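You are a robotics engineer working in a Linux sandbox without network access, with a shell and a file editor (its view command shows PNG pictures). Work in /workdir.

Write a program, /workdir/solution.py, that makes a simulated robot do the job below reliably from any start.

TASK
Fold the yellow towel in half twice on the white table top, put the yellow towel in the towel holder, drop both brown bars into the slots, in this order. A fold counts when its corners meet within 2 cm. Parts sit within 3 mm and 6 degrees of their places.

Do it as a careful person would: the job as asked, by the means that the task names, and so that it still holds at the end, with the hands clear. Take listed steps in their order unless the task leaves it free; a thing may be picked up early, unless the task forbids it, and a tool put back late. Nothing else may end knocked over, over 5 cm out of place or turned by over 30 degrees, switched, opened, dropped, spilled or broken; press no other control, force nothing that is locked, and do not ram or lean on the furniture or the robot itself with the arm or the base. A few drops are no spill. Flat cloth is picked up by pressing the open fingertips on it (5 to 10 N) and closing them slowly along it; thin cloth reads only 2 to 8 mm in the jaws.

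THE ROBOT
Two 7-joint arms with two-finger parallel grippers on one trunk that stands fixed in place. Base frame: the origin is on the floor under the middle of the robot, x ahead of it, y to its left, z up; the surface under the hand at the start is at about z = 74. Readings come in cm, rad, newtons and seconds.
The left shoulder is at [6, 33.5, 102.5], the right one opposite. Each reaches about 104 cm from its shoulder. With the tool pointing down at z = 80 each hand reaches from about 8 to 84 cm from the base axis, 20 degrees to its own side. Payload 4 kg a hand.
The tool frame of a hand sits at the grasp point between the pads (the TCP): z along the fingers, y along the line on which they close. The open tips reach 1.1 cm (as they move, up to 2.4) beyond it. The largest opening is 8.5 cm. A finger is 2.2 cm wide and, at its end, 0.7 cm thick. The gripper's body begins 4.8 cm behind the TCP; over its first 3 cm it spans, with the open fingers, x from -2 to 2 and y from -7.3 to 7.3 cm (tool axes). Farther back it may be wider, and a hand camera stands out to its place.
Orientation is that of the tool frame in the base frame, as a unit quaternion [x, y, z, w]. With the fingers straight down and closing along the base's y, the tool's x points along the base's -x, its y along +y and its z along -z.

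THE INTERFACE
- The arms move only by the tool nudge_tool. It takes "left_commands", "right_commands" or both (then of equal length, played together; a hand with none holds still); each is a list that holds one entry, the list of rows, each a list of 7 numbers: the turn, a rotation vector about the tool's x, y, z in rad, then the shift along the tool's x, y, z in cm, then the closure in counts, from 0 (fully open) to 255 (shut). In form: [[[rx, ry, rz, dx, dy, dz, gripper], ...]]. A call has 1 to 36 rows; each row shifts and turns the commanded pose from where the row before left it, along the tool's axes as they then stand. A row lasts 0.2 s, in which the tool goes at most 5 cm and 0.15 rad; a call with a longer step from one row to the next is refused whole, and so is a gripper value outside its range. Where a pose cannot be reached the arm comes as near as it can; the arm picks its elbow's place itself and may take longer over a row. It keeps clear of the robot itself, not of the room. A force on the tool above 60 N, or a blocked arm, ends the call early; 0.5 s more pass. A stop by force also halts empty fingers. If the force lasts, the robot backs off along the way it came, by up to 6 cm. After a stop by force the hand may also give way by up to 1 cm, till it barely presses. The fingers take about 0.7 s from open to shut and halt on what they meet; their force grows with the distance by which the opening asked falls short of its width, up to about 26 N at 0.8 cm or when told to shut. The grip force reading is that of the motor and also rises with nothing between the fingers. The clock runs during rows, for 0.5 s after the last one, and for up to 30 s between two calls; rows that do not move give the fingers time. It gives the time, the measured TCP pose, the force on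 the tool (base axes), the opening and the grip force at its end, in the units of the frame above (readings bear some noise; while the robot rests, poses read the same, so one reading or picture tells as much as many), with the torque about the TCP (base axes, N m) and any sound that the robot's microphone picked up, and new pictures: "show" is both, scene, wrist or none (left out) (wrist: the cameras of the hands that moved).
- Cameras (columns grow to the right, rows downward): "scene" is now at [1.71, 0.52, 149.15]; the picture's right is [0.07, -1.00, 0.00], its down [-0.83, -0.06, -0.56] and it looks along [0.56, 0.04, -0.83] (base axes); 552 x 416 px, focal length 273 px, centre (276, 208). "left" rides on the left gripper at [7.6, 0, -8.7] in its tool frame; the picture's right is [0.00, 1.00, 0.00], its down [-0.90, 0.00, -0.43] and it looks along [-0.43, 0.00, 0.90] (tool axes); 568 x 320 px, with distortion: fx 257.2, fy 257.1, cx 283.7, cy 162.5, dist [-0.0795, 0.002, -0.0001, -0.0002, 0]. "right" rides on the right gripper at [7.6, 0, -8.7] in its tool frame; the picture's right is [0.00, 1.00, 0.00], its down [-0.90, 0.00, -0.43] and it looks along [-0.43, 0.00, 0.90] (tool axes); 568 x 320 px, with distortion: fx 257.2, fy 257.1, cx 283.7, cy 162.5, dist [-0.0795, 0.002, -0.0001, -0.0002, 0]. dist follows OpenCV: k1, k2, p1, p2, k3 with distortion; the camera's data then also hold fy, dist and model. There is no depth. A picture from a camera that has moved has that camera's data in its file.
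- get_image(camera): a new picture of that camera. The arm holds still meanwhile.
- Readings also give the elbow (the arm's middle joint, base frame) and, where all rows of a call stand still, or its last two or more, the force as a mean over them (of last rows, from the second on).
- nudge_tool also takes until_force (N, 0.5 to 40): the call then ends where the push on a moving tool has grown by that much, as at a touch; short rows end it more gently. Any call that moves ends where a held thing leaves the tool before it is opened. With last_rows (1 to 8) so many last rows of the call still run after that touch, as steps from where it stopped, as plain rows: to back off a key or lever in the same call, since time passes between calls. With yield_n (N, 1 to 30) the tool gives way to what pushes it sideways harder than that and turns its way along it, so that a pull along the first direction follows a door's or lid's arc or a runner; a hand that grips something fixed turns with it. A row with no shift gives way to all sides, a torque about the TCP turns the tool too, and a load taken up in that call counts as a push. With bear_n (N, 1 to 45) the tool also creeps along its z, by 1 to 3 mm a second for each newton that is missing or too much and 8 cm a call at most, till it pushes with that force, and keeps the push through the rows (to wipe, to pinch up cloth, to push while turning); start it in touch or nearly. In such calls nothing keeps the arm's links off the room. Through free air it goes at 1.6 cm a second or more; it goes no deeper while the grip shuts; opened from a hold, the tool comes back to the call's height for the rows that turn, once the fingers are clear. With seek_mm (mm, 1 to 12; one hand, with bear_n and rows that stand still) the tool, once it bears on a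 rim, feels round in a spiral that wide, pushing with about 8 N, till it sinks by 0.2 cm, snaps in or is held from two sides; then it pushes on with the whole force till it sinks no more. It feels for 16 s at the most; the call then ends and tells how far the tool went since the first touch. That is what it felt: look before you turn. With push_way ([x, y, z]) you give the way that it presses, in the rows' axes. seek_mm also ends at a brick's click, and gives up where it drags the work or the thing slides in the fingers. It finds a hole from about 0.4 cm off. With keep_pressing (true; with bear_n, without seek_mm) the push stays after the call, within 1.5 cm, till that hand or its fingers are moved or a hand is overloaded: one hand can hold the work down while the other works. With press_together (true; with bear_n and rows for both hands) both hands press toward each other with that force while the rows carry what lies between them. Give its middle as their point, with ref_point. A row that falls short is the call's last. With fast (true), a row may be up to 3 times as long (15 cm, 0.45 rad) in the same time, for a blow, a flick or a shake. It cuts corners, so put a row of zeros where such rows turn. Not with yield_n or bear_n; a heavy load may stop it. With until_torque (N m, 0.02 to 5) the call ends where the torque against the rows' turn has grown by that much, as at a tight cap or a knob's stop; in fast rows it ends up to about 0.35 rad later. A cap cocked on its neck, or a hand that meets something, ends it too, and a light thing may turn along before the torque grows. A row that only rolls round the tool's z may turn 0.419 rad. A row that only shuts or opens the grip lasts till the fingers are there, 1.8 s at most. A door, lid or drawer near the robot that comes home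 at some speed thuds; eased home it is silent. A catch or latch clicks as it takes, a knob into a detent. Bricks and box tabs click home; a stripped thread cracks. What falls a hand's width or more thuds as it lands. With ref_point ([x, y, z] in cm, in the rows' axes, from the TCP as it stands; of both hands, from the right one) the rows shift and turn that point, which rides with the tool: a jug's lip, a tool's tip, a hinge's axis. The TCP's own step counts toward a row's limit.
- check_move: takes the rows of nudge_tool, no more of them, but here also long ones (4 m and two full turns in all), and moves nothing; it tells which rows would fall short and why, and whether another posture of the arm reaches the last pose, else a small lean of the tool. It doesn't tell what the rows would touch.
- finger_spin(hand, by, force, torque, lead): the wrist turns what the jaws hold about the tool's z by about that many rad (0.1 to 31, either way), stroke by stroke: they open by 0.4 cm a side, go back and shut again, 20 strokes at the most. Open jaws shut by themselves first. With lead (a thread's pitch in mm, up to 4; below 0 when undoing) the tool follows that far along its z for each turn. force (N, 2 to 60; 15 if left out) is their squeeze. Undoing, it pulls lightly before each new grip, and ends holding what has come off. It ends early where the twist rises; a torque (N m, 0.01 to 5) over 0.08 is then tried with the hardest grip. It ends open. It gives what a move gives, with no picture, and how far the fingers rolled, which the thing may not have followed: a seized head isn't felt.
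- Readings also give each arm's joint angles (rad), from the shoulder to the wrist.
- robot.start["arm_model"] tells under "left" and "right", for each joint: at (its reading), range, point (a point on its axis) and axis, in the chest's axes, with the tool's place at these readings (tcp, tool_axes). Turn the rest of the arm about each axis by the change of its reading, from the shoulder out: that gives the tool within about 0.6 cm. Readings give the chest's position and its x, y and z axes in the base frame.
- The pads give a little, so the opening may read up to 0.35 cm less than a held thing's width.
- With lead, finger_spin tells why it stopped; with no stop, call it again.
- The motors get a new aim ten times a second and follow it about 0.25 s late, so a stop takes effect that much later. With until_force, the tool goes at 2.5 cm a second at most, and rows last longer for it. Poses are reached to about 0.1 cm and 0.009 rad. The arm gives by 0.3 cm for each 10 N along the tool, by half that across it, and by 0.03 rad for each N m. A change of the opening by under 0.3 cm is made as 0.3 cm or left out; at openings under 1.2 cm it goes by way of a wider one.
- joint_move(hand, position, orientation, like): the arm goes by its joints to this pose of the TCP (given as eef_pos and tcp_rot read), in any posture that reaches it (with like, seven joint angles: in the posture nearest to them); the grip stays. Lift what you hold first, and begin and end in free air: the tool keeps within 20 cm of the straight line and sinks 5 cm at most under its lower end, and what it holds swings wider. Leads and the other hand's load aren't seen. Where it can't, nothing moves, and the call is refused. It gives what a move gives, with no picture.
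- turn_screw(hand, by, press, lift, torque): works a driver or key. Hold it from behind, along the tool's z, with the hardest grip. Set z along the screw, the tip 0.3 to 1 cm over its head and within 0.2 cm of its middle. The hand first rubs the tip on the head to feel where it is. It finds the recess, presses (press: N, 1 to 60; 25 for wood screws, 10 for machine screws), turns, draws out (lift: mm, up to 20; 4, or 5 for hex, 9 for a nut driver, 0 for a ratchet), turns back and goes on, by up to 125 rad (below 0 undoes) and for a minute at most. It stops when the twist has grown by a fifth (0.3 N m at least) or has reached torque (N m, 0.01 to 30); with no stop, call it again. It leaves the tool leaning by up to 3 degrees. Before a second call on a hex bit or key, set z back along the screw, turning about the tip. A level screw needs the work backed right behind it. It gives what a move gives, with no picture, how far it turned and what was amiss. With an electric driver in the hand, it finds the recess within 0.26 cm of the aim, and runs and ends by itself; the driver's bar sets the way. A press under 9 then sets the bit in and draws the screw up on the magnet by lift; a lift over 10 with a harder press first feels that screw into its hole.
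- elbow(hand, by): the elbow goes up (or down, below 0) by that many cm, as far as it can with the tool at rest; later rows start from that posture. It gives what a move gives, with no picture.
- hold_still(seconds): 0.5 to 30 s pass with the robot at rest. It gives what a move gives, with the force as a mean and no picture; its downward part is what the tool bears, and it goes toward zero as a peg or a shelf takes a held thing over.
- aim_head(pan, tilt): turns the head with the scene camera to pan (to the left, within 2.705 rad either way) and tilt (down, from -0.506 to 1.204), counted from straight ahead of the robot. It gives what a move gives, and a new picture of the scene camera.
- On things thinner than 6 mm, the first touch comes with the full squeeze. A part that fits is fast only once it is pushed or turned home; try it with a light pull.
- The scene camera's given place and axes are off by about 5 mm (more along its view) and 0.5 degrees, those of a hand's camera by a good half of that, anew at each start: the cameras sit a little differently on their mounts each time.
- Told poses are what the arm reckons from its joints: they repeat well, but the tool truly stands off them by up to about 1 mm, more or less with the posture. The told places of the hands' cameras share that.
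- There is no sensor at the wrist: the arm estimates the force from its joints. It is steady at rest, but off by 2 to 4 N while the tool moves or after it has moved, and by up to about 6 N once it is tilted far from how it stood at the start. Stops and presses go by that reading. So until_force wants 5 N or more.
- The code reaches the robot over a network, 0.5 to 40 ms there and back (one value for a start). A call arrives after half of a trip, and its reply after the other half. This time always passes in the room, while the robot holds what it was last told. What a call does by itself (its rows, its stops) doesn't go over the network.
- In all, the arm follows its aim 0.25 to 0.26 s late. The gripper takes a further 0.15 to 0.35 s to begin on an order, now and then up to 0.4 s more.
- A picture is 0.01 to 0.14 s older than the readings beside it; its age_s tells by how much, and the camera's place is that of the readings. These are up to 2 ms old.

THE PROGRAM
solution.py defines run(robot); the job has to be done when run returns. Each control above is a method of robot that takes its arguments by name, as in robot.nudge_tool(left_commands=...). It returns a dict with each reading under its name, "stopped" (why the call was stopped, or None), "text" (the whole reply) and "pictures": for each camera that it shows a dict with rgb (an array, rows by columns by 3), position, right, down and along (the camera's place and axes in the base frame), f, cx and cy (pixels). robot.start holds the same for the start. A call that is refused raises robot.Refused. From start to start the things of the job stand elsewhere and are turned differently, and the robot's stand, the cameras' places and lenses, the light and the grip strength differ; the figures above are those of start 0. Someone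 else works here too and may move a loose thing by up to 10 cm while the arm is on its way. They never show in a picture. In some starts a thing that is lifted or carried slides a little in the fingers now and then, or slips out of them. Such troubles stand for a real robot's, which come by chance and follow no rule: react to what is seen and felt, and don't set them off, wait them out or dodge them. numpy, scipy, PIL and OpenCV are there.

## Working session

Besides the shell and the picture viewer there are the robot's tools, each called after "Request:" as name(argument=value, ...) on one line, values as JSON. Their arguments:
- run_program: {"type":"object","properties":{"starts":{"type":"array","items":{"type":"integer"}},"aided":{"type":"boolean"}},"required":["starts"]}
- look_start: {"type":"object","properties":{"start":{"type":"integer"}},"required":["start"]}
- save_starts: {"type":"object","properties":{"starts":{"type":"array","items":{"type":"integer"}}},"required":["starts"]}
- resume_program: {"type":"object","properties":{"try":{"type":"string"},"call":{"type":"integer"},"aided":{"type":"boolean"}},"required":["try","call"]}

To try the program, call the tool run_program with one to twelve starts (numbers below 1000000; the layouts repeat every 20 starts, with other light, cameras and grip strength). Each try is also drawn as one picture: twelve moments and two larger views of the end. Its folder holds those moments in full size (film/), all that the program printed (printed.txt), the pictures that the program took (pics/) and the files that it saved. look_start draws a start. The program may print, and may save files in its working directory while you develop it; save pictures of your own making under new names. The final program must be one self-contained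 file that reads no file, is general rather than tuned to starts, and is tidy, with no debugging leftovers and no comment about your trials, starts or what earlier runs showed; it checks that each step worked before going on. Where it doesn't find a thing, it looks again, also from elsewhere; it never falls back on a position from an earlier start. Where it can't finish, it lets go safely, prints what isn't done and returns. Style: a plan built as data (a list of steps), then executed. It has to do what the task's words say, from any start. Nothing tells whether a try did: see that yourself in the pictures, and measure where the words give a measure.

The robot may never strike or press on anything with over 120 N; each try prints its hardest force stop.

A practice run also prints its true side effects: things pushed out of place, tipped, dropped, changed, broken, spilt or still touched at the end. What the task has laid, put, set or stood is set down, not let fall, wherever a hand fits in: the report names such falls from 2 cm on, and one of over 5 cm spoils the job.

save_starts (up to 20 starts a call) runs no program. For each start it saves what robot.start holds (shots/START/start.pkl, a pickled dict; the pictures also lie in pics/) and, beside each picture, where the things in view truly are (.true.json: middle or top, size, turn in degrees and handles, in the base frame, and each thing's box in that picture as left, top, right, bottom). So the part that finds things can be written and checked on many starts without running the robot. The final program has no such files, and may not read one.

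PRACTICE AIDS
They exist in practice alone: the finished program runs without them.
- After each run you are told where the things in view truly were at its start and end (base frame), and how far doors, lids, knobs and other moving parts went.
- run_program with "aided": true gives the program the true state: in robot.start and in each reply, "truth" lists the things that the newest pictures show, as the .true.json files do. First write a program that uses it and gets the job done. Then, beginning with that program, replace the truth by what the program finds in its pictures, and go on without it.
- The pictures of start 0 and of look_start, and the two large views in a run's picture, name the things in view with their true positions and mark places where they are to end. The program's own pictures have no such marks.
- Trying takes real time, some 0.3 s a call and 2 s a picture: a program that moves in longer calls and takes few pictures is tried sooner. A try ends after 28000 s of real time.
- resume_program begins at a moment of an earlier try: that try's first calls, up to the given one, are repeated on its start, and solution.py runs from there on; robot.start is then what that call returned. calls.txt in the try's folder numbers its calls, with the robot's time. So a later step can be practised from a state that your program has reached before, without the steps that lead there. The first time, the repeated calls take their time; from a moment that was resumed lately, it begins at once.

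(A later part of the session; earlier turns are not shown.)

```bash
cd /workdir && cat src/b_view.py src/c_find.py src/f_plan.py
```

```text
# ---------------------------------------------------------------- pictures

MOUNT_PLAY = np.array([0.005] * 3 + [0.3] * 3)


class View:
    """A picture and its camera. `mount` corrects the camera's pose: a turn and a shift in its own axes."""

    def __init__(self, picture, mount=np.zeros(6)):
        self.picture, self.mount = picture, mount
        axes = np.column_stack([picture[k] for k in ("right", "down", "along")])
        self.axes = axes @ turn(mount[:3])
        self.eye = np.array(picture["position"]) + axes @ mount[3:]
        self.focal = np.array([picture["f"], picture.get("fy", picture["f"])])
        self.centre = np.array([picture["cx"], picture["cy"]])
        self.dist = np.array(picture.get("dist", np.zeros(5)), float)

    def remounted(self, mount):
        view = View(self.picture, mount)
        view.balanced = self.balanced
        return view

    def bend(self, flat):
        r2 = np.minimum((flat ** 2).sum(-1, keepdims=True), 3.0)
        return 1 + self.dist[0] * r2 + self.dist[1] * r2 ** 2

    def pixels(self, points):
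        local = (points - self.eye) @ self.axes
        flat = local[..., :2] / np.maximum(local[..., 2:], 1e-3)
        return flat * self.bend(flat) * self.focal + self.centre

    def on_plane(self, pixels, z):
        flat = bent = (pixels - self.centre) / self.focal
        for _ in range(12):
            flat = bent / self.bend(flat)
        rays = flat @ self.axes[:, :2].T + self.axes[:, 2]
        return self.eye + rays * ((z - self.eye[2]) / rays[..., 2])[..., None]

    @cached_property
    def balanced(self):
        """The picture in units of the table's white, with NaN on the black fingers."""
        rgb = np.asarray(self.picture["rgb"], np.float32) + 4
        soft = cv2.blur(rgb, (7, 7))
        red, yellow, light = hues(soft)
        grey = (abs(red) < 0.15) & (abs(red + yellow) < 0.22) & (soft.max(-1) < 250)
        grey &= light > np.percentile(light, 75) - 0.6
        white = np.median(soft[grey], 0) if grey.sum() > 200 else np.full(3, np.percentile(soft, 90))
        red, _, light = hues(soft / white)
        black = cv2.morphologyEx(np.uint8((light < -1.2) & (red < 0.1)), cv2.MORPH_OPEN, disc(3))
        return np.where(cv2.dilate(black, disc(9))[..., None], np.nan, rgb / white).astype(np.float32)

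    def colours(self, points):
        uv = self.pixels(points).astype(np.float32)
        return cv2.remap(self.balanced, uv[..., 0], uv[..., 1], cv2.INTER_LINEAR, borderValue=(np.nan,) * 3)


def hues(rgb):
    """Redness, yellowness and lightness; the first two hardly change in a shadow."""
    r, g, b = np.moveaxis(np.log(rgb), -1, 0)
    return r - g, g - b, g


def disc(radius):
    return cv2.getStructuringElement(cv2.MORPH_ELLIPSE, (2 * int(radius) + 1,) * 2)


def grid(middle, half, step):
    ticks = np.arange(-half, half, step)
    return middle + ticks[:, None, None] * X + ticks[None, :, None] * Y


def cloth_mask(rgb, step):
    """The towel's yellow checks, with the pale stripes between them filled in."""
    red, yellow, _ = hues(rgb)
    checks = cv2.morphologyEx(np.uint8((yellow > 0.55) & (yellow > 2 * red)), cv2.MORPH_OPEN, disc(0.25 / step))
    return cv2.morphologyEx(checks, cv2.MORPH_CLOSE, np.ones((int(2.4 / step) | 1,) * 2, np.uint8))


# ---------------------------------------------------------------- finding the towel

def cloth_patch(view, near, radius):
    """The points of the largest patch of yellow cloth, or None."""
    step = 0.3
    points = grid(near, radius, step)
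    count, labels, stats, _ = cv2.connectedComponentsWithStats(cloth_mask(view.colours(points), step))
    if count < 2 or stats[1:, cv2.CC_STAT_AREA].max() * step ** 2 < 100:
        return None
    return points[labels == 1 + stats[1:, cv2.CC_STAT_AREA].argmax()]


def spot_towel(view):
    """The towel's rough middle, or None."""
    patch = cloth_patch(view, at((60, 0), TABLE), 60)
    return None if patch is None else patch.mean(0)


def hem_points(view, patch, normal):
    """Where the cloth gives way to the table along one side of a patch."""
    step, along = 0.04, np.cross(Z, normal)
    stations = np.arange((patch @ along).min() + 1, (patch @ along).max() - 1, 0.15)
    across = (patch @ normal).max() + np.arange(-5, 2.4, step)
    points = at((0, 0), patch[0, 2]) + stations[:, None, None] * along + across[:, None] * normal
    _, yellow, light = hues(gaussian_filter(view.colours(points), (1.5, 3, 0), truncate=2))
    drop = -np.gradient(yellow, step, axis=1)
    peaks = (drop > 0.17) & (drop == maximum_filter1d(np.nan_to_num(drop), 13)) & (yellow > 0.08)
    peaks[:, -15:] = False
    rows, outermost = np.arange(len(stations)), len(across) - 16 - peaks[:, -16::-1].argmax(1)
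    beyond = rows, outermost + 14
    on_table = (yellow[beyond] < 0.2) & (light[beyond] > np.nanmedian(light) - 0.45)
    return points[rows, outermost][peaks.any(1) & on_table]


def towel_corners(view, near, z):
    """The corners of the towel's outline (far left, near left, near right, far right), or None."""
    patch = cloth_patch(view, at(near, z), 38)
    if patch is None:
        return None
    angle = (np.radians(cv2.minAreaRect(np.float32(patch[:, :2]))[2]) + np.pi / 4) % QUARTER - np.pi / 4
    lines = []
    for side in range(4):
        hem = hem_points(view, patch, way(angle + side * QUARTER))
        if len(hem) < 25:
            return None
        dx, dy, x, y = cv2.fitLine(np.float32(hem[:, :2]), cv2.DIST_L1, 0, 0.001, 0.001).ravel()
        lines.append([dy, -dx, dx * y - dy * x])
    corners = np.cross(lines, np.roll(lines, -1, 0))
    return np.array([at(c[:2] / c[2], TABLE) for c in corners])


def side_lengths(corners):
    """Lengths of the left, near, right and far sides."""
    return np.linalg.norm(corners - np.roll(corners, -1, 0), axis=1)


def cloth_areas(view, corners, margin):
    """The areas of yellow cloth that show within and beyond an outline, widened by a margin."""
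    step = 0.3
    points = grid(corners.mean(0), 34, step)
    inward = np.cross(Z, np.roll(corners, -1, 0) - corners) / side_lengths(corners)[:, None]
    within = ((points[..., None, :] - corners) * inward).sum(-1).min(-1) > -margin
    cloth = cloth_mask(view.colours(points), step)
    return cloth[within].sum() * step ** 2, cloth[~within].sum() * step ** 2


# ---------------------------------------------------------------- finding the holder

Wall = namedtuple("Wall", "normal distance spans")

WALLS = ([Wall(s * X, HOLDER_SIZE[0] / 2, [(-11.3, 11.3)]) for s in (1, -1)]
         + [Wall(s * Y, HOLDER_SIZE[1] / 2, [(-14.8, -9.5), (-2.0, 2.0), (9.5, 14.8)]) for s in (1, -1)])


def best_box(mask, points, size, margin, angles):
    """The score and the place of the box that best covers a mask and has a clear margin round it."""
    step = points[1, 0, 0] - points[0, 0, 0]
    reach = int((np.hypot(*size) / 2 + margin) / step) + 1
    u, v = np.mgrid[-reach:reach + 1, -reach:reach + 1] * step
    best = (-np.inf, None)
    for angle in angles:
        c, s, _ = way(angle)
        out = np.maximum(abs(u * c + v * s) - size[0] / 2, abs(v * c - u * s) - size[1] / 2)
        inside, ring = out <= 0, (out > 0) & (out <= margin)
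        score = cv2.filter2D(mask, -1, inside / inside.sum() - ring / ring.sum(), borderType=cv2.BORDER_CONSTANT)
        if score.max() > best[0]:
            best = (score.max(), Place(at(points[np.unravel_index(score.argmax(), score.shape)], TABLE), angle))
    return best


def spot_holder(view, near, radius):
    """The holder's rough place, or None."""
    step = 0.5
    points = grid(at(near, HOLDER_RIM - 1), radius + 20, step)
    rgb = view.colours(points)
    red, yellow, _ = hues(rgb)
    wood = (yellow > 0.16) & (red > 0.04) & (red < yellow)
    mask = np.float32(np.select([np.isnan(red), cloth_mask(rgb, step) > 0], [0.4, 0.5], wood))
    score, place = best_box(mask, points, HOLDER_SIZE, 2.0, np.radians(np.arange(-45, 46, 3)))
    return place if score > 0.3 else None


def wall_marks(view, place, reach):
    """Where wood gives way to table near the holder's outline: rows of (column, row, z, wall).

    Each stretch of the outline that is in view gives a mark, be it on a true edge or not.
    """
    across = np.arange(-reach - 0.3, reach + 0.3, 0.02)
    marks = []
    for index, wall in enumerate(WALLS):
        normal = turn(Z * place.angle) @ wall.normal
        foot = place.middle + normal * wall.distance
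        level = foot if (view.eye - foot) @ normal > 0 else at(foot, HOLDER_RIM)
        along = np.concatenate([np.linspace(a, b, int((b - a) / 0.3)) for a, b in wall.spans])
        edge = level + np.outer(along, np.cross(Z, normal))
        rgb = view.colours(edge[:, None] + across[:, None] * normal)
        warmth = rgb[..., 0] - rgb[..., 2]
        drop = np.nan_to_num(-gaussian_filter1d(warmth, 5, axis=1, order=1)[:, 15:-15])
        clear = np.isfinite(warmth).all(1) & (hues(rgb)[1] < 0.6).all(1)
        pixels = view.pixels(edge + np.outer(across[15 + drop.argmax(1)], normal))[clear]
        marks.append(np.column_stack([pixels, np.tile([level[2], index], (len(pixels), 1))]))
    return np.vstack(marks)


def fit_holder(views, guess, calibrate=False):
    """Slides and turns the holder till its outline lies on the edges in the views of one camera.

    With `calibrate` the camera's mount is fitted too. Returns the place (None if it does not fit) and the mount.
    """
    normals = np.array([wall.normal for wall in WALLS])
    distances = np.array([wall.distance for wall in WALLS])

    def unpack(p):
        return Place(at(p, TABLE), p[2]), (p[3:] if calibrate else views[0].mount)

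    def gaps(p):
        place, mount = unpack(p)
        points = np.vstack([v.remounted(mount).on_plane(m[:, :2], m[:, 2]) for v, m in zip(views, marks)])
        return ((points - place.middle) @ turn(Z * place.angle) * normals[walls]).sum(1) - distances[walls]

    prior = fitted = np.r_[guess.middle[:2], guess.angle, np.zeros(6 if calibrate else 0)]
    play = np.r_[3, 3, 0.3, MOUNT_PLAY][:len(prior)]
    for reach in (1.4, 0.6, 0.6):
        place, mount = unpack(fitted)
        marks = [wall_marks(v.remounted(mount), place, reach) for v in views]
        walls = np.concatenate([m[:, 3] for m in marks]).astype(int)
        for loss, scale in (("soft_l1", reach / 4), ("cauchy", reach / 8)):
            fitted = least_squares(lambda p: np.r_[gaps(p), 0.05 * (p - prior) / play], fitted,
                                   x_scale=play, loss=loss, f_scale=scale).x
    place, mount = unpack(fitted)
    agree = abs(gaps(fitted)) < (0.15 if mount.any() else 0.8)
    sound = all(agree[pair].sum() >= max(20, 0.7 * pair.sum()) for pair in (walls < 2, walls >= 2))
    return (place if sound else None), mount


def measure_holder(view, was):
    """The holder's exact place at or near where it was, or None."""
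    place = fit_holder([view], was)[0] if view.mount.any() else None
    if place is None and (guess := spot_holder(view, was.middle, 14)):
        place, _ = fit_holder([view], guess)
    return place


# ---------------------------------------------------------------- finding the bars

SILHOUETTE_HEIGHT = 0.78 * BAR_HEIGHT       # the lit top shows better than the shaded sides


def bar_mask(rgb):
    red, yellow, light = hues(rgb)
    return (red > 0.1) & (red < 0.35) & (red > 0.9 * yellow) & (light < -0.55)


def spot_bars(view, near, radius):
    """The rough places of the bars that lie about at the height of `near`, the clearest first."""
    step = 0.4
    points = grid(near + Z * BAR_HEIGHT / 2, radius + 14, step)
    rgb = view.colours(points)
    red, yellow, _ = hues(rgb)
    floor = cv2.morphologyEx(np.uint8((red > 0.25) & (red > 1.5 * yellow)), cv2.MORPH_OPEN, disc(3 / step))
    mask = np.float32(np.select([np.isnan(red), floor > 0], [0.3, 0.0], bar_mask(rgb)))
    places = []
    for _ in range(2):
        score, place = best_box(mask, points, (BAR_LENGTH - 0.7, BAR_WIDTH + 0.6), 1.6, np.radians(np.arange(-90, 90, 3)))
        if score < 0.4:
            break
        places.append(Place(at(place.middle, near[2]), place.angle))
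        local = abs((points - place.middle) @ turn(Z * place.angle))
        mask[(local[..., 0] < BAR_LENGTH / 2 + 4) & (local[..., 1] < 2)] = 0
    return places


def bar_shadow(view, near):
    """The silhouette of the bar nearest to a point, cast on a level plane: its two ends, the one nearer to the
    camera first, and its width at that end."""
    step = 0.06
    guess = min(spot_bars(view, near, 12), key=lambda g: apart(g.middle, near), default=None)
    require(guess, "the bar is not where it was seen")
    middle, along = guess.middle + Z * BAR_HEIGHT / 2, way(guess.angle)
    points = grid(middle, 18, step)
    points = points[cv2.morphologyEx(np.uint8(bar_mask(view.colours(points))), cv2.MORPH_OPEN, disc(0.2 / step)) > 0]
    for band in (2.2, 1.7, 1.7):
        own = points[abs((points - middle) @ np.cross(Z, along)) < band]
        require(len(own) * step ** 2 > 10, "the bar is hidden")
        middle, along = own.mean(0), np.linalg.eigh(np.cov(own.T))[1][:, -1]
    along *= np.sign((view.eye - middle) @ along)
    runs = (own - middle) @ along
    first, last = np.percentile(runs, [99.9, 0.1])
    return middle + np.outer([first, last], along), (abs(runs - first + 0.65) < 0.3).sum() * step ** 2 / 0.6


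def measure_bar(above, beside, near):
    """A bar's place in space, from a view along it and one from its side, and whether it lies on its side."""
    (ends, tenon_width), (line, _) = bar_shadow(above, near), bar_shadow(beside, near)
    normal = np.cross(*(line - beside.eye))
    rays = ends - above.eye
    scales = (beside.eye - above.eye) @ normal / (rays @ normal)
    near_end, far_end = above.eye + rays * scales[:, None]
    along = unit(far_end - near_end)
    middle = near_end + along * BAR_LENGTH / 2 - Z * SILHOUETTE_HEIGHT
    return Place(middle, heading(along), np.arcsin(along[2])), tenon_width * scales[0] > 1.4


# ---------------------------------------------------------------- the plan

# A step's action is repeated till its check passes, `tries` times at the most.
Step = namedtuple("Step", "name action check tries")

PLAN = [
    Step("find the holder", survey, surveyed, 4),
    Step("fold the towel in half", fold_once, partial(folded, folds=1), 3),
    Step("fold the towel in half again", fold_twice, partial(folded, folds=2), 3),
    Step("put the towel in the holder", stow_towel, stowed, 3),
    Step("set one bar into its slots", slot_bar, partial(bars_seated, count=1), 15),
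    Step("set the other bar into its slots", slot_bar, partial(bars_seated, count=2), 15),
    Step("take the hands away", clear_hands, hands_clear, 2),
]


def guarded(job, name, action):
    """Runs an action; if it gets into trouble, says so and frees the hands."""
    troubles = (Trouble, job.rig.robot.Refused)
    try:
        return action(job)
    except troubles as trouble:
        print(f"{name}: {trouble}")
    with suppress(*troubles):
        job.let_go()
    return None


def attempt(job, step):
    for _ in range(step.tries):
        guarded(job, step.name, step.action)
        if guarded(job, step.name, step.check):
            return True
    return False


def run(robot):
    job = Job(robot)
    for index, step in enumerate(PLAN):
        if not attempt(job, step):
            guarded(job, "take the hands away", clear_hands)
            print("Not done:", "; ".join(later.name for later in PLAN[index:-1]))
            return
    print("Done.")
```

```bash
cd /workdir && for f in src/z_dbg.py src/x16.py src/x13.py src/x17.py build.sh b4.sh v3.sh r3.sh last.sh mkres2.py t17.py t27.py show.py; do echo "### $f"; cat $f; done
```

```text
### src/z_dbg.py

# ---- debug wrapper
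import pickle, sys, traceback
LOG=open('log.txt','w'); HIST=[]; TR={}; NP=[0]; TAG=['']
def log(*a): _print(*a,file=LOG,flush=True)
def f2(v,n=2): return str(np.round(np.array(v,float),n).tolist()).replace(' ','')
class Spy:
    def __init__(s,r): s.r=r; s.start=r.start; s.Refused=r.Refused; s.n=0; s.note(r.start)
    def note(s,r):
        if r.get('pictures') and r.get('truth'):
            seen={}
            for t in r['truth']:
                if 'centre' in t: seen.setdefault(t['name'],{})[tuple(t['centre'])]=t
            TR.update({k:list(v.values()) for k,v in seen.items()})
    def __getattr__(s,name):
        def call(**k):
            r=getattr(s.r,name)(**k); s.n+=1; s.note(r)
            HIST.append(dict(n=s.n,tag=TAG[0],name=name,kw={a:b for a,b in k.items()},r={a:b for a,b in r.items() if a!='pictures'},pic={c:{a:b for a,b in p.items() if a!='rgb'} for c,p in (r.get('pictures') or {}).items()}))
            if r.get('stopped'): log('   #%d STOP'%s.n,r['stopped'][:110])
            for l in r.get('text','').split('\n'):
                if 'out of reach' in l: log('   #%d'%s.n,l[:150])
            return r
        return call
def wrap(name,after):
    f=globals()[name]
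    def g(*a,**k):
        r=f(*a,**k)
        try: after(r,*a,**k)
        except Exception as e: log('   dbg error',name,repr(e))
        return r
    globals()[name]=g
def spread():
    c=np.array(TR['yellow towel'][0]['own_corners']); return c,np.linalg.norm(c[:,None]-c[None],axis=2)
def _towel(r,job,*a):
    c,d=spread(); o=np.array(TR['yellow towel'][0]['corners'])
    log(' #%d towel'%SPY.n,'sides',f2(side_lengths(r),1),'mid-err',f2((r.mean(0)-o.mean(0))[:2],1),'own',f2(c[[3,2,1]]-c[0],1),'F1 %.1f %.1f M %.1f'%(d[0,3],d[1,2],d.max()),'top',TR['yellow towel'][0]['top_z'])
def _holder(r,job,*a):
    t=TR['towel holder'][0]; r=job.holder
    log(' #%d holder'%SPY.n,f2((r.middle-t['centre'])[:2]),'%.2f'%np.degrees(r.angle),t['yaw'],f2(t['centre'][:2],1))
def _bar(r,job,hand,g):
    b,rolled=r; t=min(TR['holder bar'],key=lambda t:apart(t['centre'],b.middle))
    log(' #%d bar'%SPY.n,hand,f2(np.array(t['centre'])-at(job.holder.middle,0),1),'err',f2(b.middle+Z-t['centre']),'%.1f'%((np.degrees(b.angle)-t['yaw']+90)%180-90),'slope %.0f'%np.degrees(b.slope),'tilt',t['tilt'],'ROLLED'*int(rolled))
def _cloth(r,rig,*a):
    rig.robot.get_image(camera='right'); log('   #%d gaps'%SPY.n,rig.gap('left'),rig.gap('right'),rig.state['left_grasp_force'],rig.state['right_grasp_force'])
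def _stowed(r,job):
    c,d=spread(); log(' #%d stowed'%SPY.n,r,'M %.1f'%d.max(),'mid',f2((np.array(TR['yellow towel'][0]['centre'])-TR['towel holder'][0]['centre'])[:2],1),'top',TR['yellow towel'][0]['top_z'])
def _hang(r,rig,*a):
    rig.robot.get_image(camera='right'); c,d=spread(); log('   #%d hang'%SPY.n,f2(c[[3,2,1]]-c[0],1),'gaps',rig.gap('left'),rig.gap('right'),rig.state['left_grasp_force'],rig.state['right_grasp_force'])
wrap('lift',_hang)
wrap('measure_towel',_towel); wrap('look_at_holder',_holder); wrap('line_up',_holder); wrap('locate_bar',_bar); wrap('finish_pinch',_cloth); wrap('stowed',_stowed)
PLAN=[s._replace(check=stowed) if s.name.startswith('put') else s for s in PLAN]
_run=run; _attempt=attempt
def attempt(job,step):
    TAG[0]=step.name; log('#%d t=%.0f'%(SPY.n,job.rig.state['t']),step.name); ok=_attempt(job,step)
    if step.action is survey and ok: m=job.rig.mounts['left']; log('  mount',f2(np.degrees(m[:3])),f2(m[3:])); _holder(0,job)
    pickle.dump(HIST,open('hist.pkl','wb')); return ok
_print=print
def print(*a): log('  PRINT',*a); _print(*a)
def run(robot):
    global SPY
    SPY=Spy(robot)
    try: _run(SPY)
    except Exception: log(traceback.format_exc()); raise
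    finally:
        pickle.dump(HIST,open('hist.pkl','wb'))
        away(robot)
def away(robot):
    try:
        r=Rig(robot); r.state=robot.hold_still(seconds=0.5); r.seat('right',np.array([30,-65.,100]),-QUARTER); r.seat('right',np.array([3,-78.,92]),-QUARTER)
        robot.get_image(camera='right'); robot.aim_head(pan=2.0,tilt=-0.4)
    except Exception as e: log('end',e)
### src/x16.py
PLAN=[s._replace(tries=3 if i==2 else 1) if i else s for i,s in enumerate(PLAN[:4])]+PLAN[-1:]
def stroke(job,y0,press=7):
    rig,grip=job.rig,CARRY_GRIP; line=Place(job.near_holder(0,y0,TABLE),job.holder.angle); inward=way(line.angle+QUARTER)
    rig.seat('left',at(grip.tips(line)['left'],TABLE+21),np.pi,swivel=SWIVEL_OUT); rig.seat('right',at(job.bench-[9,0,0],TABLE+21),0.0)
    def poses(z,gap):
        return {h:tip_pose(h,at(t,z)+inward*gap/2,line.angle+yaw,gap,level=True) for (h,t),yaw in zip(grip.tips(line).items(),grip.yaws)}
    rig.move(poses(TABLE+12,1.4)); rig.move(poses(HOLDER_FLOOR+1.6,1.4),1.0); rig.fingers(HANDS,[1.4]*8,bear_n=press)
    off={h:rig.pose(h,None).point-p.point for h,p in poses(TABLE,1.4).items()}; gaps=list(np.linspace(1.4,8.4,21))
    rig.follow([{h:Pose(p.point+off[h],p.axes,o) for h,p in poses(TABLE,g).items()} for g,o in zip([1.4]+gaps+[8.4],gaps+[8.4]*2)],bear_n=press)
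    rig.shift(HANDS,Z*12,8.4)
STROKE=False
_stow=stow_towel
def stow2(job):
    _stow(job)
    if STROKE:
        job.rig.robot.get_image(camera='right'); c,d=spread(); T=TR['yellow towel'][0]; o=np.array(T['corners']); log('  before',f2(c[[3,2,1]]-c[0],1),'M %.1f'%d.max(),T['top_z'],'spine %.1f'%(o[:,1].min()-job.holder.middle[1]))
        stroke(job,o[:,1].min()-job.holder.middle[1]+STROKE)
        job.rig.robot.get_image(camera='right'); c,d=spread(); log('  after ',f2(c[[3,2,1]]-c[0],1),'M %.1f'%d.max(),TR['yellow towel'][0]['top_z'])
PLAN=[s._replace(action=stow2) if s.action is stow_towel else s for s in PLAN]
_run16=run
def run(robot):
    k=layout(robot); v='; '.join(V[(k//d)%len(V)] for d,V in VARS); log('VAR',v); exec(v,globals()); _run16(robot)
### src/x13.py
def peek(rig,w):
    rig.robot.get_image(camera='right'); c,d=spread(); log('   #%d'%SPY.n,w,f2(c[[3,2,1]]-c[0],1),'top',TR['yellow towel'][0]['top_z'],'g',rig.gap('left'),rig.gap('right'))
_release=release
def release(rig,opening):
    peek(rig,'end'); _release(rig,opening)
def run(robot):
    job,name=resumed(robot); log('VAR',STAGES,VAR); exec(VAR,globals())
    try:
        if '1' in STAGES: TAG[0]='fold'; fold_once(job)
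        if '2' in STAGES: TAG[0]='fold again'; fold_twice(job)
        if '3' in STAGES: TAG[0]='put'; stow_towel(job); stowed(job)
        else: measure_towel(job,int(max(STAGES)))
    except (Trouble,robot.Refused) as e: log('trouble',e)
    pickle.dump(HIST,open('hist.pkl','wb')); away(robot)
### src/x17.py
def held_line(rig):
    l,r=rig.tip('left'),rig.tip('right'); return Place(at((l+r)/2,TABLE),heading(l-r))
def g(rig,w): log('   peek',w,' '.join('%.2f/%.0f'%(rig.gap(h),rig.state[h+'_grasp_force']) for h in HANDS),rig.state['stopped'] or '')
def fold_twice(job):
    rig=job.rig; line=held_line(rig); g(rig,'start')
    for o in ORD:
        rig.fingers(HANDS,[o]*2,until_force=40); g(rig,o)
    peek(rig,'peek')
    for z in (2,16):
        lift(rig,SECOND_GRIP,line,z)
    raise Trouble('x')
### build.sh
#!/bin/bash
cd /workdir; cat src/a_base.py src/b_view.py src/c_find.py src/d_rig.py src/e_job.py src/f_plan.py > final.py
if [ "$1" = final ]; then cp final.py solution.py; else cat final.py src/z_dbg.py $1 > solution.py; fi
### b4.sh
#!/bin/bash
# b4.sh "[(div,[variants]),...]"
cd /workdir; echo "VARS=$1" > src/var.py; ./build.sh "src/var.py src/lays.py $X src/x16.py"; python3 -c "import ast;ast.parse(open('solution.py').read())"; date +%T
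### v3.sh
#!/bin/bash
# v3.sh STAGES "python statements" [extra files]
cd /workdir; python3 -c "import sys;print('STAGES=%r\nVAR=%r'%tuple(sys.argv[1:3]))" "$1" "$2" > src/var.py; ./build.sh "src/r1.py src/var.py $3 src/x13.py"; python3 -c "import ast;ast.parse(open('solution.py').read())"
### r3.sh
#!/bin/bash
cd /workdir; for d in $(ls -d runs/* | tail -$1); do r=${d##*/}; echo "$r $(sed -n 2p $d/log.txt|cut -c5-) $(grep -h 'trouble\|STOP\|Error' $d/log.txt | cut -c1-80) top $(grep ' towel\|stowed' $d/log.txt | grep -o 'top 7[0-9.]*' | cut -c5- | tr '\n' ' ')"; grep -h " hang \| end \| peek" $d/log.txt | cut -c1-100; python3 t17.py ${r%%_*} | tail -n +2; done; date +%T
### last.sh
#!/bin/bash
# last.sh N : logs of the last N run folders
for d in $(ls -d /workdir/runs/* | tail -$1); do echo == ${d##*/}; grep -v "holder \[" $d/log.txt | cut -c1-${2:-150}; done
### mkres2.py
# mkres2.py run_start:call ... -> header with resumed(robot) that restores the job's knowledge
import sys,pickle,re,numpy as np
S=pickle.load(open('shots/0/start.pkl','rb')); T={}
for a in sys.argv[1:]:
    name,n=a.split(':'); r,s=name.split('_'); d=f'runs/{r}_start{s}'; H=pickle.load(open(d+'/hist.pkl','rb')); h=H[int(n)-1]; L=open(d+'/log.txt').read()
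    mt=re.search(r'mount (\[.*?\]) (\[.*?\])',L); ho=re.findall(r'holder \[.*?\] (\S+) \S+ (\[.*?\])',L)[-1]
    tw=[t for x in H[:int(n)] for t in x['r'].get('truth',[]) if t['name']=='yellow towel' and 'centre' in t][-1]
    T[a]=(list(h['r']['left_eef_pos'])+[h['r']['t']],np.r_[np.radians(eval(mt[1])),eval(mt[2])].round(5).tolist(),eval(ho[1]),float(ho[0]),tw['centre'])
print('ARM=%r\nCHEST=%r\nSTATES=%r'%(S['arm_model'],S['chest position'],T))
print('''def resumed(robot):
    global SPY
    robot.start.setdefault('arm_model',ARM); robot.start.setdefault('chest position',CHEST)
    SPY=Spy(robot); job=Job(SPY)
    name=min(STATES,key=lambda k:np.linalg.norm(np.array(STATES[k][0][:3])-robot.start['left_eef_pos'])); _,m,h,a,t=STATES[name]
    job.rig.mounts['left']=np.array(m); job.holder=Place(at(h,TABLE),np.radians(a)); job.towel=at(t,TABLE)
    job.bench=at(job.holder.middle+[np.clip(50-h[0],-1.5,7),-30.5,0],TABLE); log(name); return job,name
''')
### t17.py
import sys,pickle,glob,numpy as np
from t14 import tw,tip
def M(e): return np.linalg.norm(e[:,None]-e[None],axis=2).max()
def f(v): return '['+' '.join('%.1f'%x for x in v)+']'
for run in sys.argv[1:]:
  for d in sorted(glob.glob(f'runs/{run}_start*'),key=lambda d:int(d.split('start')[1])):
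    H=pickle.load(open(d+'/hist.pkl','rb')); print(d[5:],open(d+'/log.txt').readline().strip())
    for i,h in enumerate(H):
        k=h['kw']
        if not(k.get('bear_n') and 'left_commands' in k and 'right_commands' in k): continue
        g=[r[6] for r in k['left_commands'][0]]
        if not(g[-1]>250 and g[0]<250): continue
        if h['r'].get('stopped'): print('      (stop)'); continue
        c=[tw(x['r']) for x in H[:i] if x['pic'] and tw(x['r']) is not None][-1]
        E=[tw(x['r']) for x in H[i:] if x['pic'] and tw(x['r']) is not None]
        R0,R=H[i-1]['r'],H[i+1]['r']; p,_=tip(R0,'right'); q,_=tip(R0,'left'); u=(q-p)*[1,1,0]; u/=np.linalg.norm(u); n=np.cross([0,0,1],u)
        laid=([e for e in E[1:] if e[:,2].max()<76.5 and np.linalg.norm(e-E[0],axis=1).max()>5]+[E[0]])[0]; gg='g%.2f/%.2f'%(R['left_finger_gap'],R['right_finger_gap'])
        take=abs((c-p)@n)-abs((E[0]-p)@n)
        if 'again' in h['tag']:
            s='F2 lat R %5.2f/%5.2f L %5.2f in %.1f/%.1f'%((p-(c[0]+c[1])/2)@n,(p-(c[2]+c[3])/2)@n,(q-(c[0]+c[1])/2)@n,(p-(c[0]+c[1])/2)@u,(p-(c[2]+c[3])/2)@u)
            out='y '+f((laid[[3,2,1]]-laid[0])[:,1])+' x '+f((laid[[3,2,1]]-laid[0])[:,0])+' M %.1f'%M(laid)
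        elif 'fold' in h['tag']:
            s='F1 lat R %5.2f L %5.2f in %.1f %.1f'%((p-(c[1]+c[2])/2)@n,(q-(c[0]+c[3])/2)@n,(p-(c[1]+c[2])/2)@u,-(q-(c[0]+c[3])/2)@u)
            out='far '+f((laid[3]-laid[0])[:2])+' near '+f((laid[2]-laid[1])[:2])+' skew %.1f'%(laid[1,0]-laid[0,0])
        else:
            s='T  in %s len %s'%(f((p-c)@u),f(abs((c-p)@n)-R0['right_finger_gap']/2)); out='y '+f((laid[[3,2,1]]-laid[0])[:,1])+' x '+f((laid[[3,2,1]]-laid[0])[:,0])+' M %.1f'%M(laid)
        print('   ',s,gg,'take',f(take),out)
### t27.py
import sys,pickle,glob,numpy as np
from t14 import tw,tip
def M(e): return np.linalg.norm(e[:,None]-e[None],axis=2).max()
for run in sys.argv[1:]:
  for d in sorted(glob.glob(f'runs/{run}_start*'),key=lambda d:int(d.split('start')[1])):
    H=pickle.load(open(d+'/hist.pkl','rb'))
    for i,h in enumerate(H):
        k=h['kw']
        if not(k.get('bear_n') and 'left_commands' in k and 'right_commands' in k) or 'again' not in h['tag'] or h['r'].get('stopped'): continue
        g=[r[6] for r in k['left_commands'][0]]
        if not(g[-1]>250 and g[0]<250): continue
        E=[tw(x['r']) for x in H[i:] if x['pic'] and tw(x['r']) is not None]
        laid=([e for e in E[1:] if e[:,2].max()<76.5 and np.linalg.norm(e-E[0],axis=1).max()>5]+[E[0]])[0]
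        N=[x['r'] for x in H[i:i+8] if x['name']=='nudge_tool'][:4]
        print(d[5:].replace('start',''),' | '.join(' '.join('%.2f/%2.0f'%(r[s+'_finger_gap'],r[s+'_grasp_force']) for r in N) for s in('left','right')),'M %.1f'%M(laid))
### show.py
# show.py cols scale run:call ...   (picture at or just before that call)
import sys,cv2,numpy as np
from pic import pics
cols=int(sys.argv[1]); sc=float(sys.argv[2]); ims=[]
for a in sys.argv[3:]:
    run,n,*crop=a.split(':'); r,s=run.split('_'); H,P=pics(f'{r}_start{s}'); k=max(x for x in P if x<=int(n)); f=list(P[k]['file'].values())[0]
    im=cv2.imread(f+'.png')
    if crop: x0,y0,x1,y1=map(int,crop[0].split(',')); im=im[y0:y1,x0:x1]
    im=cv2.resize(im,None,fx=sc,fy=sc,interpolation=cv2.INTER_CUBIC if sc>1 else cv2.INTER_AREA); cv2.putText(im,f'{run}:{k}',(3,14),0,0.5,(0,0,255),1); ims.append(im)
h=max(i.shape[0] for i in ims); w=max(i.shape[1] for i in ims); M=np.zeros((-(-len(ims)//cols)*h,cols*w,3),np.uint8)
for k,i in enumerate(ims): M[k//cols*h:k//cols*h+i.shape[0],k%cols*w:k%cols*w+i.shape[1]]=i
cv2.imwrite('/workdir/v/a.png',M)
```

```bash
cd /workdir && ls runs | tail -30; ls runs/067_start68 runs/067_start68/pics | head -60; cat runs/067_start68/log.txt; python3 t17.py 067; python3 t27.py 067
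```

```text
061_start33
061_start34
061_start35
061_start36
061_start37
061_start38
061_start39
061_start44
061_start45
061_start49
061_start50
062_start49
063_start32
064_start38
065_start45
066_start50
067_start60
067_start61
067_start62
067_start63
067_start64
067_start65
067_start66
067_start67
067_start68
067_start69
067_start70
067_start71
068_start68
069_start68
runs/067_start68:
calls.txt
film
film.png
hist.pkl
log.txt
pics
printed.txt
solution.py

runs/067_start68/pics:
000_left.json
000_left.png
000_right.json
000_right.png
000_scene.json
000_scene.png
003_scene.json
003_scene.png
007_left.json
007_left.png
010_left.json
010_left.png
014_left.json
014_left.png
018_left.json
018_left.png
021_left.json
021_left.png
023_scene.json
023_scene.png
029_left.json
029_left.png
032_left.json
032_left.png
039_right.json
039_right.png
041_right.json
041_right.png
055_left.json
055_left.png
060_left.json
060_left.png
063_left.json
063_left.png
070_right.json
070_right.png
072_right.json
072_right.png
074_right.json
074_right.png
087_left.json
087_left.png
091_left.json
091_left.png
096_left.json
096_left.png
100_left.json
100_left.png
104_left.json
VAR SPINE_INSET=7.6; SECOND_GAP=8.0; FIRST_GRIP=Grip((13.1,-12.4),(np.pi,-np.pi)); STROKE=1.1
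#0 t=0 find the holder
 #6 holder [0.26,0.22] 0.11 -90.0 [44.0,30.5]
  mount [0.26,0.37,0.13] [0.19,-0.02,0.29]
 #18 holder [0.03,0.14] -0.03 -90.0 [44.0,30.5]
#18 t=24 fold the towel in half
 #24 towel sides [28.3,41.7,30.1,41.6] mid-err [-0.0,0.1] own [[0.1,-41.7,0.0],[-29.2,-41.4,0.0],[-29.2,0.0,0.0]] F1 41.7 41.4 M 51.0 top 75.0
   #32 gaps 0.25 0.25 32.5 33.2
   #34 hang [[-0.3,-0.7,0.0],[-29.7,-0.5,0.7],[-29.8,-0.3,0.6]] gaps 0.25 0.25 33.0 33.0
 #44 towel sides [20.4,29.7,20.6,29.5] mid-err [0.1,0.1] own [[0.6,-0.2,-0.1],[0.9,-29.8,-0.1],[-0.1,-30.0,0.0]] F1 0.6 1.0 M 30.0 top 75.5
#44 t=87 fold the towel in half again
 #48 towel sides [20.0,29.6,20.7,29.5] mid-err [0.0,0.1] own [[0.6,-0.2,-0.1],[0.9,-29.8,-0.1],[-0.1,-30.0,0.0]] F1 0.6 1.0 M 30.0 top 75.5
   #56 gaps 0.47 0.43 7.2 6.2
   #58 hang [[0.9,0.8,-0.1],[0.8,-23.2,-0.1],[0.1,-23.5,0.0]] gaps 0.43 0.43 5.7 6.1
   #60 hang [[2.4,-1.0,-3.3],[0.9,-1.8,-0.1],[0.4,-1.9,0.1]] gaps 0.43 0.43 5.3 5.8
 #70 towel sides [20.9,18.5,20.6,14.9] mid-err [0.0,0.8] own [[3.7,1.5,-0.1],[0.9,0.0,0.1],[0.3,-1.0,-0.1]] F1 4.0 1.2 M 4.2 top 75.9
 #74 towel sides [21.1,18.7,20.7,15.1] mid-err [-0.1,0.8] own [[3.7,1.5,-0.1],[0.9,0.0,0.1],[0.3,-1.0,-0.1]] F1 4.0 1.2 M 4.2 top 75.9
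  PRINT fold the towel in half again: the towel does not lie folded once
 #78 towel sides [20.9,18.5,20.6,15.0] mid-err [0.0,0.8] own [[3.7,1.5,-0.1],[0.9,0.0,0.1],[0.3,-1.0,-0.1]] F1 4.0 1.2 M 4.2 top 75.9
 #82 towel sides [21.1,18.7,20.8,15.1] mid-err [-0.1,0.7] own [[3.7,1.5,-0.1],[0.9,0.0,0.1],[0.3,-1.0,-0.1]] F1 4.0 1.2 M 4.2 top 75.9
  PRINT fold the towel in half again: the towel does not lie folded once
 #86 towel sides [21.0,18.6,20.5,15.0] mid-err [0.0,0.8] own [[3.7,1.5,-0.1],[0.9,0.0,0.1],[0.3,-1.0,-0.1]] F1 4.0 1.2 M 4.2 top 75.9
  PRINT Not done: fold the towel in half again; put the towel in the holder
067_start60 VAR SPINE_INSET=7.6; SECOND_GAP=8.0; FIRST_GRIP=Grip((13.1,-13.7),(np.pi,-np.pi)); STROKE=1.1
    F1 lat R -0.09 L -0.12 in 0.7 1.2 g0.49/0.23 take [2.0 1.5 1.7 1.3] far [0.8 -0.1] near [0.6 0.3] skew -0.4
    F2 lat R  0.17/ 0.05 L  0.17 in 2.3/1.6 g0.55/0.49 take [3.9 4.0 3.9 3.6] y [0.2 -0.2 -1.6] x [0.7 0.6 0.3] M 1.8
      (stop)
067_start61 VAR SPINE_INSET=8.1; SECOND_GAP=8.0; FIRST_GRIP=Grip((13.1,-13.7),(np.pi,-np.pi)); STROKE=1.1
    F1 lat R  0.02 L -0.08 in 0.9 1.5 g0.44/0.36 take [1.6 1.5 1.8 1.7] far [0.3 -0.1] near [0.5 0.4] skew 0.0
      (stop)
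      (stop)
    F2 lat R  0.46/ 0.30 L  0.46 in 2.5/2.1 g0.44/0.60 take [3.7 3.6 3.5 2.8] y [0.5 0.0 -0.6] x [0.3 0.2 -0.3] M 1.3
    T  in [1.9 2.2 1.7 1.6] len [6.2 5.6 6.2 6.8] g1.20/1.24 take [0.1 0.4 0.5 0.2] y [0.5 0.2 0.3] x [0.8 0.5 0.3] M 0.9
067_start62 VAR SPINE_INSET=7.6; SECOND_GAP=8.45; FIRST_GRIP=Grip((13.1,-13.7),(np.pi,-np.pi)); STROKE=1.1
    F1 lat R -0.21 L -0.19 in 0.8 1.6 g0.26/0.26 take [1.8 1.7 1.6 1.7] far [0.5 -0.1] near [0.7 0.4] skew 0.0
    F2 lat R  0.14/-0.01 L  0.14 in 2.3/1.7 g0.48/0.64 take [4.0 3.6 3.5 4.0] y [0.0 1.2 0.5] x [0.4 1.3 1.0] M 1.8
    T  in [3.0 2.0 1.8 2.6] len [6.2 6.7 7.4 6.2] g0.99/0.70 take [-0.2 -0.1 -0.1 -0.3] y [0.0 1.5 1.7] x [0.6 1.7 1.9] M 2.6
067_start63 VAR SPINE_INSET=8.1; SECOND_GAP=8.45; FIRST_GRIP=Grip((13.1,-13.7),(np.pi,-np.pi)); STROKE=1.1
    F1 lat R -0.24 L -0.23 in 0.8 1.6 g0.47/0.25 take [1.9 1.5 1.7 1.6] far [0.3 -0.1] near [0.5 0.3] skew 0.0
    F2 lat R -0.00/-0.11 L -0.00 in 2.1/1.7 g0.68/0.68 take [3.9 4.2 4.2 3.6] y [1.8 -0.3 -0.7] x [1.1 -0.2 -0.6] M 3.0
    F2 lat R  0.25/-0.13 L  0.25 in 2.5/1.9 g0.60/0.55 take [3.5 3.9 3.8 3.1] y [1.8 -0.3 -0.7] x [1.1 -0.2 -0.6] M 3.0
    T  in [1.9 2.6 2.1 0.8] len [6.5 5.8 6.2 8.3] g0.75/0.85 take [0.3 0.2 0.2 0.1] y [2.8 1.2 -0.6] x [2.2 1.0 -0.1] M 4.1
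067_start64 VAR SPINE_INSET=7.6; SECOND_GAP=8.0; FIRST_GAP=4.7; STROKE=1.1
    F1 lat R  0.06 L -0.16 in 1.4 1.7 g0.24/0.36 take [1.8 3.1 2.4 1.7] far [0.4 0.6] near [0.1 0.9] skew 2.4
    F2 lat R  0.37/-0.36 L  0.37 in 2.2/1.9 g0.36/0.76 take [3.5 3.6 3.3 3.3] y [1.6 1.0 0.4] x [0.9 0.5 0.0] M 1.8
    T  in [1.5 1.5 1.0 0.6] len [6.2 6.6 7.2 7.8] g0.60/0.65 take [-0.0 0.1 0.1 -0.1] y [1.8 1.6 1.6] x [1.1 0.9 0.6] M 2.1
067_start65 VAR SPINE_INSET=8.1; SECOND_GAP=8.0; FIRST_GAP=4.7; STROKE=1.1
    F1 lat R -0.20 L -0.19 in 1.5 1.4 g0.23/0.23 take [1.8 1.7 1.7 1.7] far [0.5 -0.1] near [0.4 0.3] skew 0.3
    F2 lat R -0.12/-0.22 L -0.12 in 2.3/1.9 g0.52/0.55 take [3.1 3.1 3.2 2.9] y [0.1 -0.3 -0.9] x [0.5 0.7 0.4] M 1.1
    T  in [2.0 1.6 1.3 1.5] len [6.6 5.7 6.3 6.7] g0.72/0.81 take [0.1 -0.0 -0.1 -0.1] y [0.0 -0.1 -0.3] x [0.3 0.4 0.2] M 0.5
067_start66 VAR SPINE_INSET=7.6; SECOND_GAP=8.45; FIRST_GAP=4.7; STROKE=1.1
    F1 lat R -0.25 L -0.18 in 1.6 1.4 g0.28/0.28 take [2.2 2.0 2.5 1.7] far [0.8 0.0] near [1.5 0.3] skew 0.4
    F2 lat R -0.13/-0.26 L -0.13 in 2.2/1.1 g0.37/0.53 take [3.5 4.2 4.2 3.4] y [0.5 -1.6 -2.0] x [1.0 1.5 0.5] M 2.5
    T  in [2.0 1.5 0.5 1.0] len [7.1 5.1 5.5 7.6] g0.81/1.21 take [-0.1 -0.1 -0.1 -0.2] y [1.6 0.0 0.0] x [1.6 2.0 1.1] M 2.3
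067_start67 VAR SPINE_INSET=8.1; SECOND_GAP=8.45; FIRST_GAP=4.7; STROKE=1.1
    F1 lat R -0.18 L -0.35 in 1.5 1.3 g0.36/0.24 take [3.1 1.8 1.9 2.5] far [1.5 0.2] near [0.8 0.6] skew -0.4
    F2 lat R -0.06/-0.48 L -0.06 in 2.2/1.1 g0.40/0.40 take [3.2 4.2 3.9 2.7] y [0.7 -22.3 -22.6] x [2.3 0.3 -0.2] M 23.4
    F2 lat R  0.48/-0.39 L  0.48 in 1.7/0.2 g0.72/0.40 take [3.6 3.5 3.5 3.3] y [1.2 -21.7 -22.4] x [2.8 1.0 0.4] M 23.7
    F2 lat R  0.56/-0.38 L  0.56 in 1.7/0.0 g0.68/1.00 take [3.5 3.7 3.5 3.5] y [1.2 -21.6 -22.1] x [2.9 1.6 0.9] M 23.4
067_start68 VAR SPINE_INSET=7.6; SECOND_GAP=8.0; FIRST_GRIP=Grip((13.1,-12.4),(np.pi,-np.pi)); STROKE=1.1
    F1 lat R  0.04 L  0.08 in 2.2 1.5 g0.25/0.25 take [1.7 1.5 1.9 1.6] far [0.6 -0.2] near [1.0 0.2] skew -0.1
    F2 lat R  0.26/ 0.25 L  0.26 in 2.3/1.5 g0.47/0.43 take [3.1 3.3 3.4 2.6] y [1.5 0.0 -1.0] x [3.7 0.9 0.3] M 4.2
067_start69 VAR SPINE_INSET=8.1; SECOND_GAP=8.0; FIRST_GRIP=Grip((13.1,-12.4),(np.pi,-np.pi)); STROKE=1.1
    F1 lat R -0.12 L -0.22 in 2.2 1.6 g0.23/0.23 take [1.9 1.5 1.8 1.5] far [0.5 -0.1] near [0.8 0.2] skew 0.0
      (stop)
    F2 lat R  0.10/ 0.04 L  0.10 in 2.5/1.8 g1.08/0.48 take [3.2 3.2 3.3 3.0] y [0.2 -0.2 -0.7] x [0.6 2.0 1.5] M 2.0
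    T  in [2.1 0.6 0.1 1.5] len [6.4 5.7 6.2 6.6] g0.75/0.81 take [-0.1 0.1 -0.0 -0.1] y [0.0 -0.1 -0.4] x [0.5 1.8 1.5] M 1.8
067_start70 VAR SPINE_INSET=7.6; SECOND_GAP=8.45; FIRST_GRIP=Grip((13.1,-12.4),(np.pi,-np.pi)); STROKE=1.1
    F1 lat R -0.05 L -0.15 in 2.2 1.5 g0.23/0.23 take [1.8 1.6 1.8 1.6] far [0.5 -0.1] near [0.6 0.3] skew 0.2
    F2 lat R  0.01/-0.09 L  0.01 in 2.3/1.8 g0.68/0.40 take [4.4 4.4 4.4 3.4] y [1.9 0.8 0.2] x [1.6 0.3 -0.3] M 2.6
    F2 lat R  0.61/-0.12 L  0.61 in 2.3/1.6 g1.04/0.65 take [3.1 4.1 4.1 3.2] y [1.9 0.8 0.2] x [1.6 0.3 -0.3] M 2.6
    T  in [1.5 1.8 1.2 -0.2] len [6.6 6.8 7.3 8.4] g0.88/0.79 take [0.8 0.6 0.7 0.2] y [2.2 1.7 1.8] x [2.1 0.2 0.2] M 3.1
067_start71 VAR SPINE_INSET=8.1; SECOND_GAP=8.45; FIRST_GRIP=Grip((13.1,-12.4),(np.pi,-np.pi)); STROKE=1.1
    F1 lat R -0.13 L -0.00 in 2.1 1.6 g0.24/0.24 take [1.7 1.6 1.8 1.8] far [0.6 -0.2] near [0.7 0.3] skew 0.2
      (stop)
      (stop)
      (stop)
    F2 lat R  0.73/ 0.65 L  0.73 in 2.6/2.0 g0.68/0.53 take [3.5 4.6 4.5 3.5] y [0.1 0.5 0.4] x [0.4 1.1 0.7] M 1.3
    T  in [2.2 1.5 1.1 1.8] len [5.8 6.1 6.2 5.9] g1.21/1.21 take [-0.2 0.1 0.0 -0.2] y [0.5 0.5 0.5] x [0.7 1.1 0.8] M 1.2
067_60 0.55/ 6 0.55/ 6 0.49/ 3 0.49/ 4 | 0.49/31 0.49/31 0.49/30 0.49/31 M 1.8
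067_61 0.44/20 0.44/20 0.36/20 0.36/19 | 0.60/ 5 0.60/ 5 0.48/20 0.48/20 M 1.3
067_62 0.48/ 7 0.48/ 6 0.48/ 6 0.48/ 6 | 0.64/ 6 0.64/ 6 0.58/ 5 0.58/ 5 M 1.8
067_63 0.68/ 9 0.68/ 8 0.65/ 7 0.65/ 8 | 0.68/ 4 0.68/ 5 0.40/29 0.40/29 M 3.0
067_63 0.60/ 4 0.60/ 3 0.35/29 0.35/29 | 0.55/ 4 0.55/ 4 0.53/ 3 0.53/ 3 M 3.0
067_64 0.36/31 0.36/31 0.36/31 0.36/31 | 0.76/11 0.76/11 0.65/ 7 0.65/ 7 M 1.8
067_65 0.52/ 5 0.52/ 5 0.49/ 4 0.49/ 4 | 0.55/ 6 0.55/ 7 0.55/ 7 0.55/ 6 M 1.1
067_66 0.37/35 0.37/35 0.37/35 0.37/35 | 0.53/21 0.53/21 0.47/20 0.47/21 M 2.5
067_67 0.40/23 0.40/22 0.40/22 0.40/22 | 0.40/36 0.40/36 0.40/36 0.40/36 M 23.4
067_67 0.72/ 5 0.72/ 5 0.40/35 0.40/36 | 0.40/36 0.40/36 0.40/36 0.40/36 M 23.7
067_67 0.68/ 6 0.68/ 6 0.60/ 5 0.60/ 4 | 1.00/29 1.00/29 0.96/28 0.96/28 M 23.4
067_68 0.47/ 7 0.47/ 7 0.43/ 6 0.43/ 5 | 0.43/ 6 0.43/ 6 0.43/ 6 0.43/ 6 M 4.2
067_69 1.08/24 1.08/24 1.08/24 1.08/24 | 0.48/24 0.48/23 0.48/24 0.48/24 M 2.0
067_70 0.68/ 9 0.68/ 8 0.65/ 7 0.65/ 7 | 0.40/44 0.40/44 0.40/44 0.40/44 M 2.6
067_70 1.04/39 1.04/39 1.04/39 1.04/39 | 0.65/17 0.65/18 0.59/16 0.59/16 M 2.6
067_71 0.68/ 8 0.68/ 8 0.59/ 6 0.59/ 6 | 0.53/22 0.53/22 0.53/22 0.53/22 M 1.3
```

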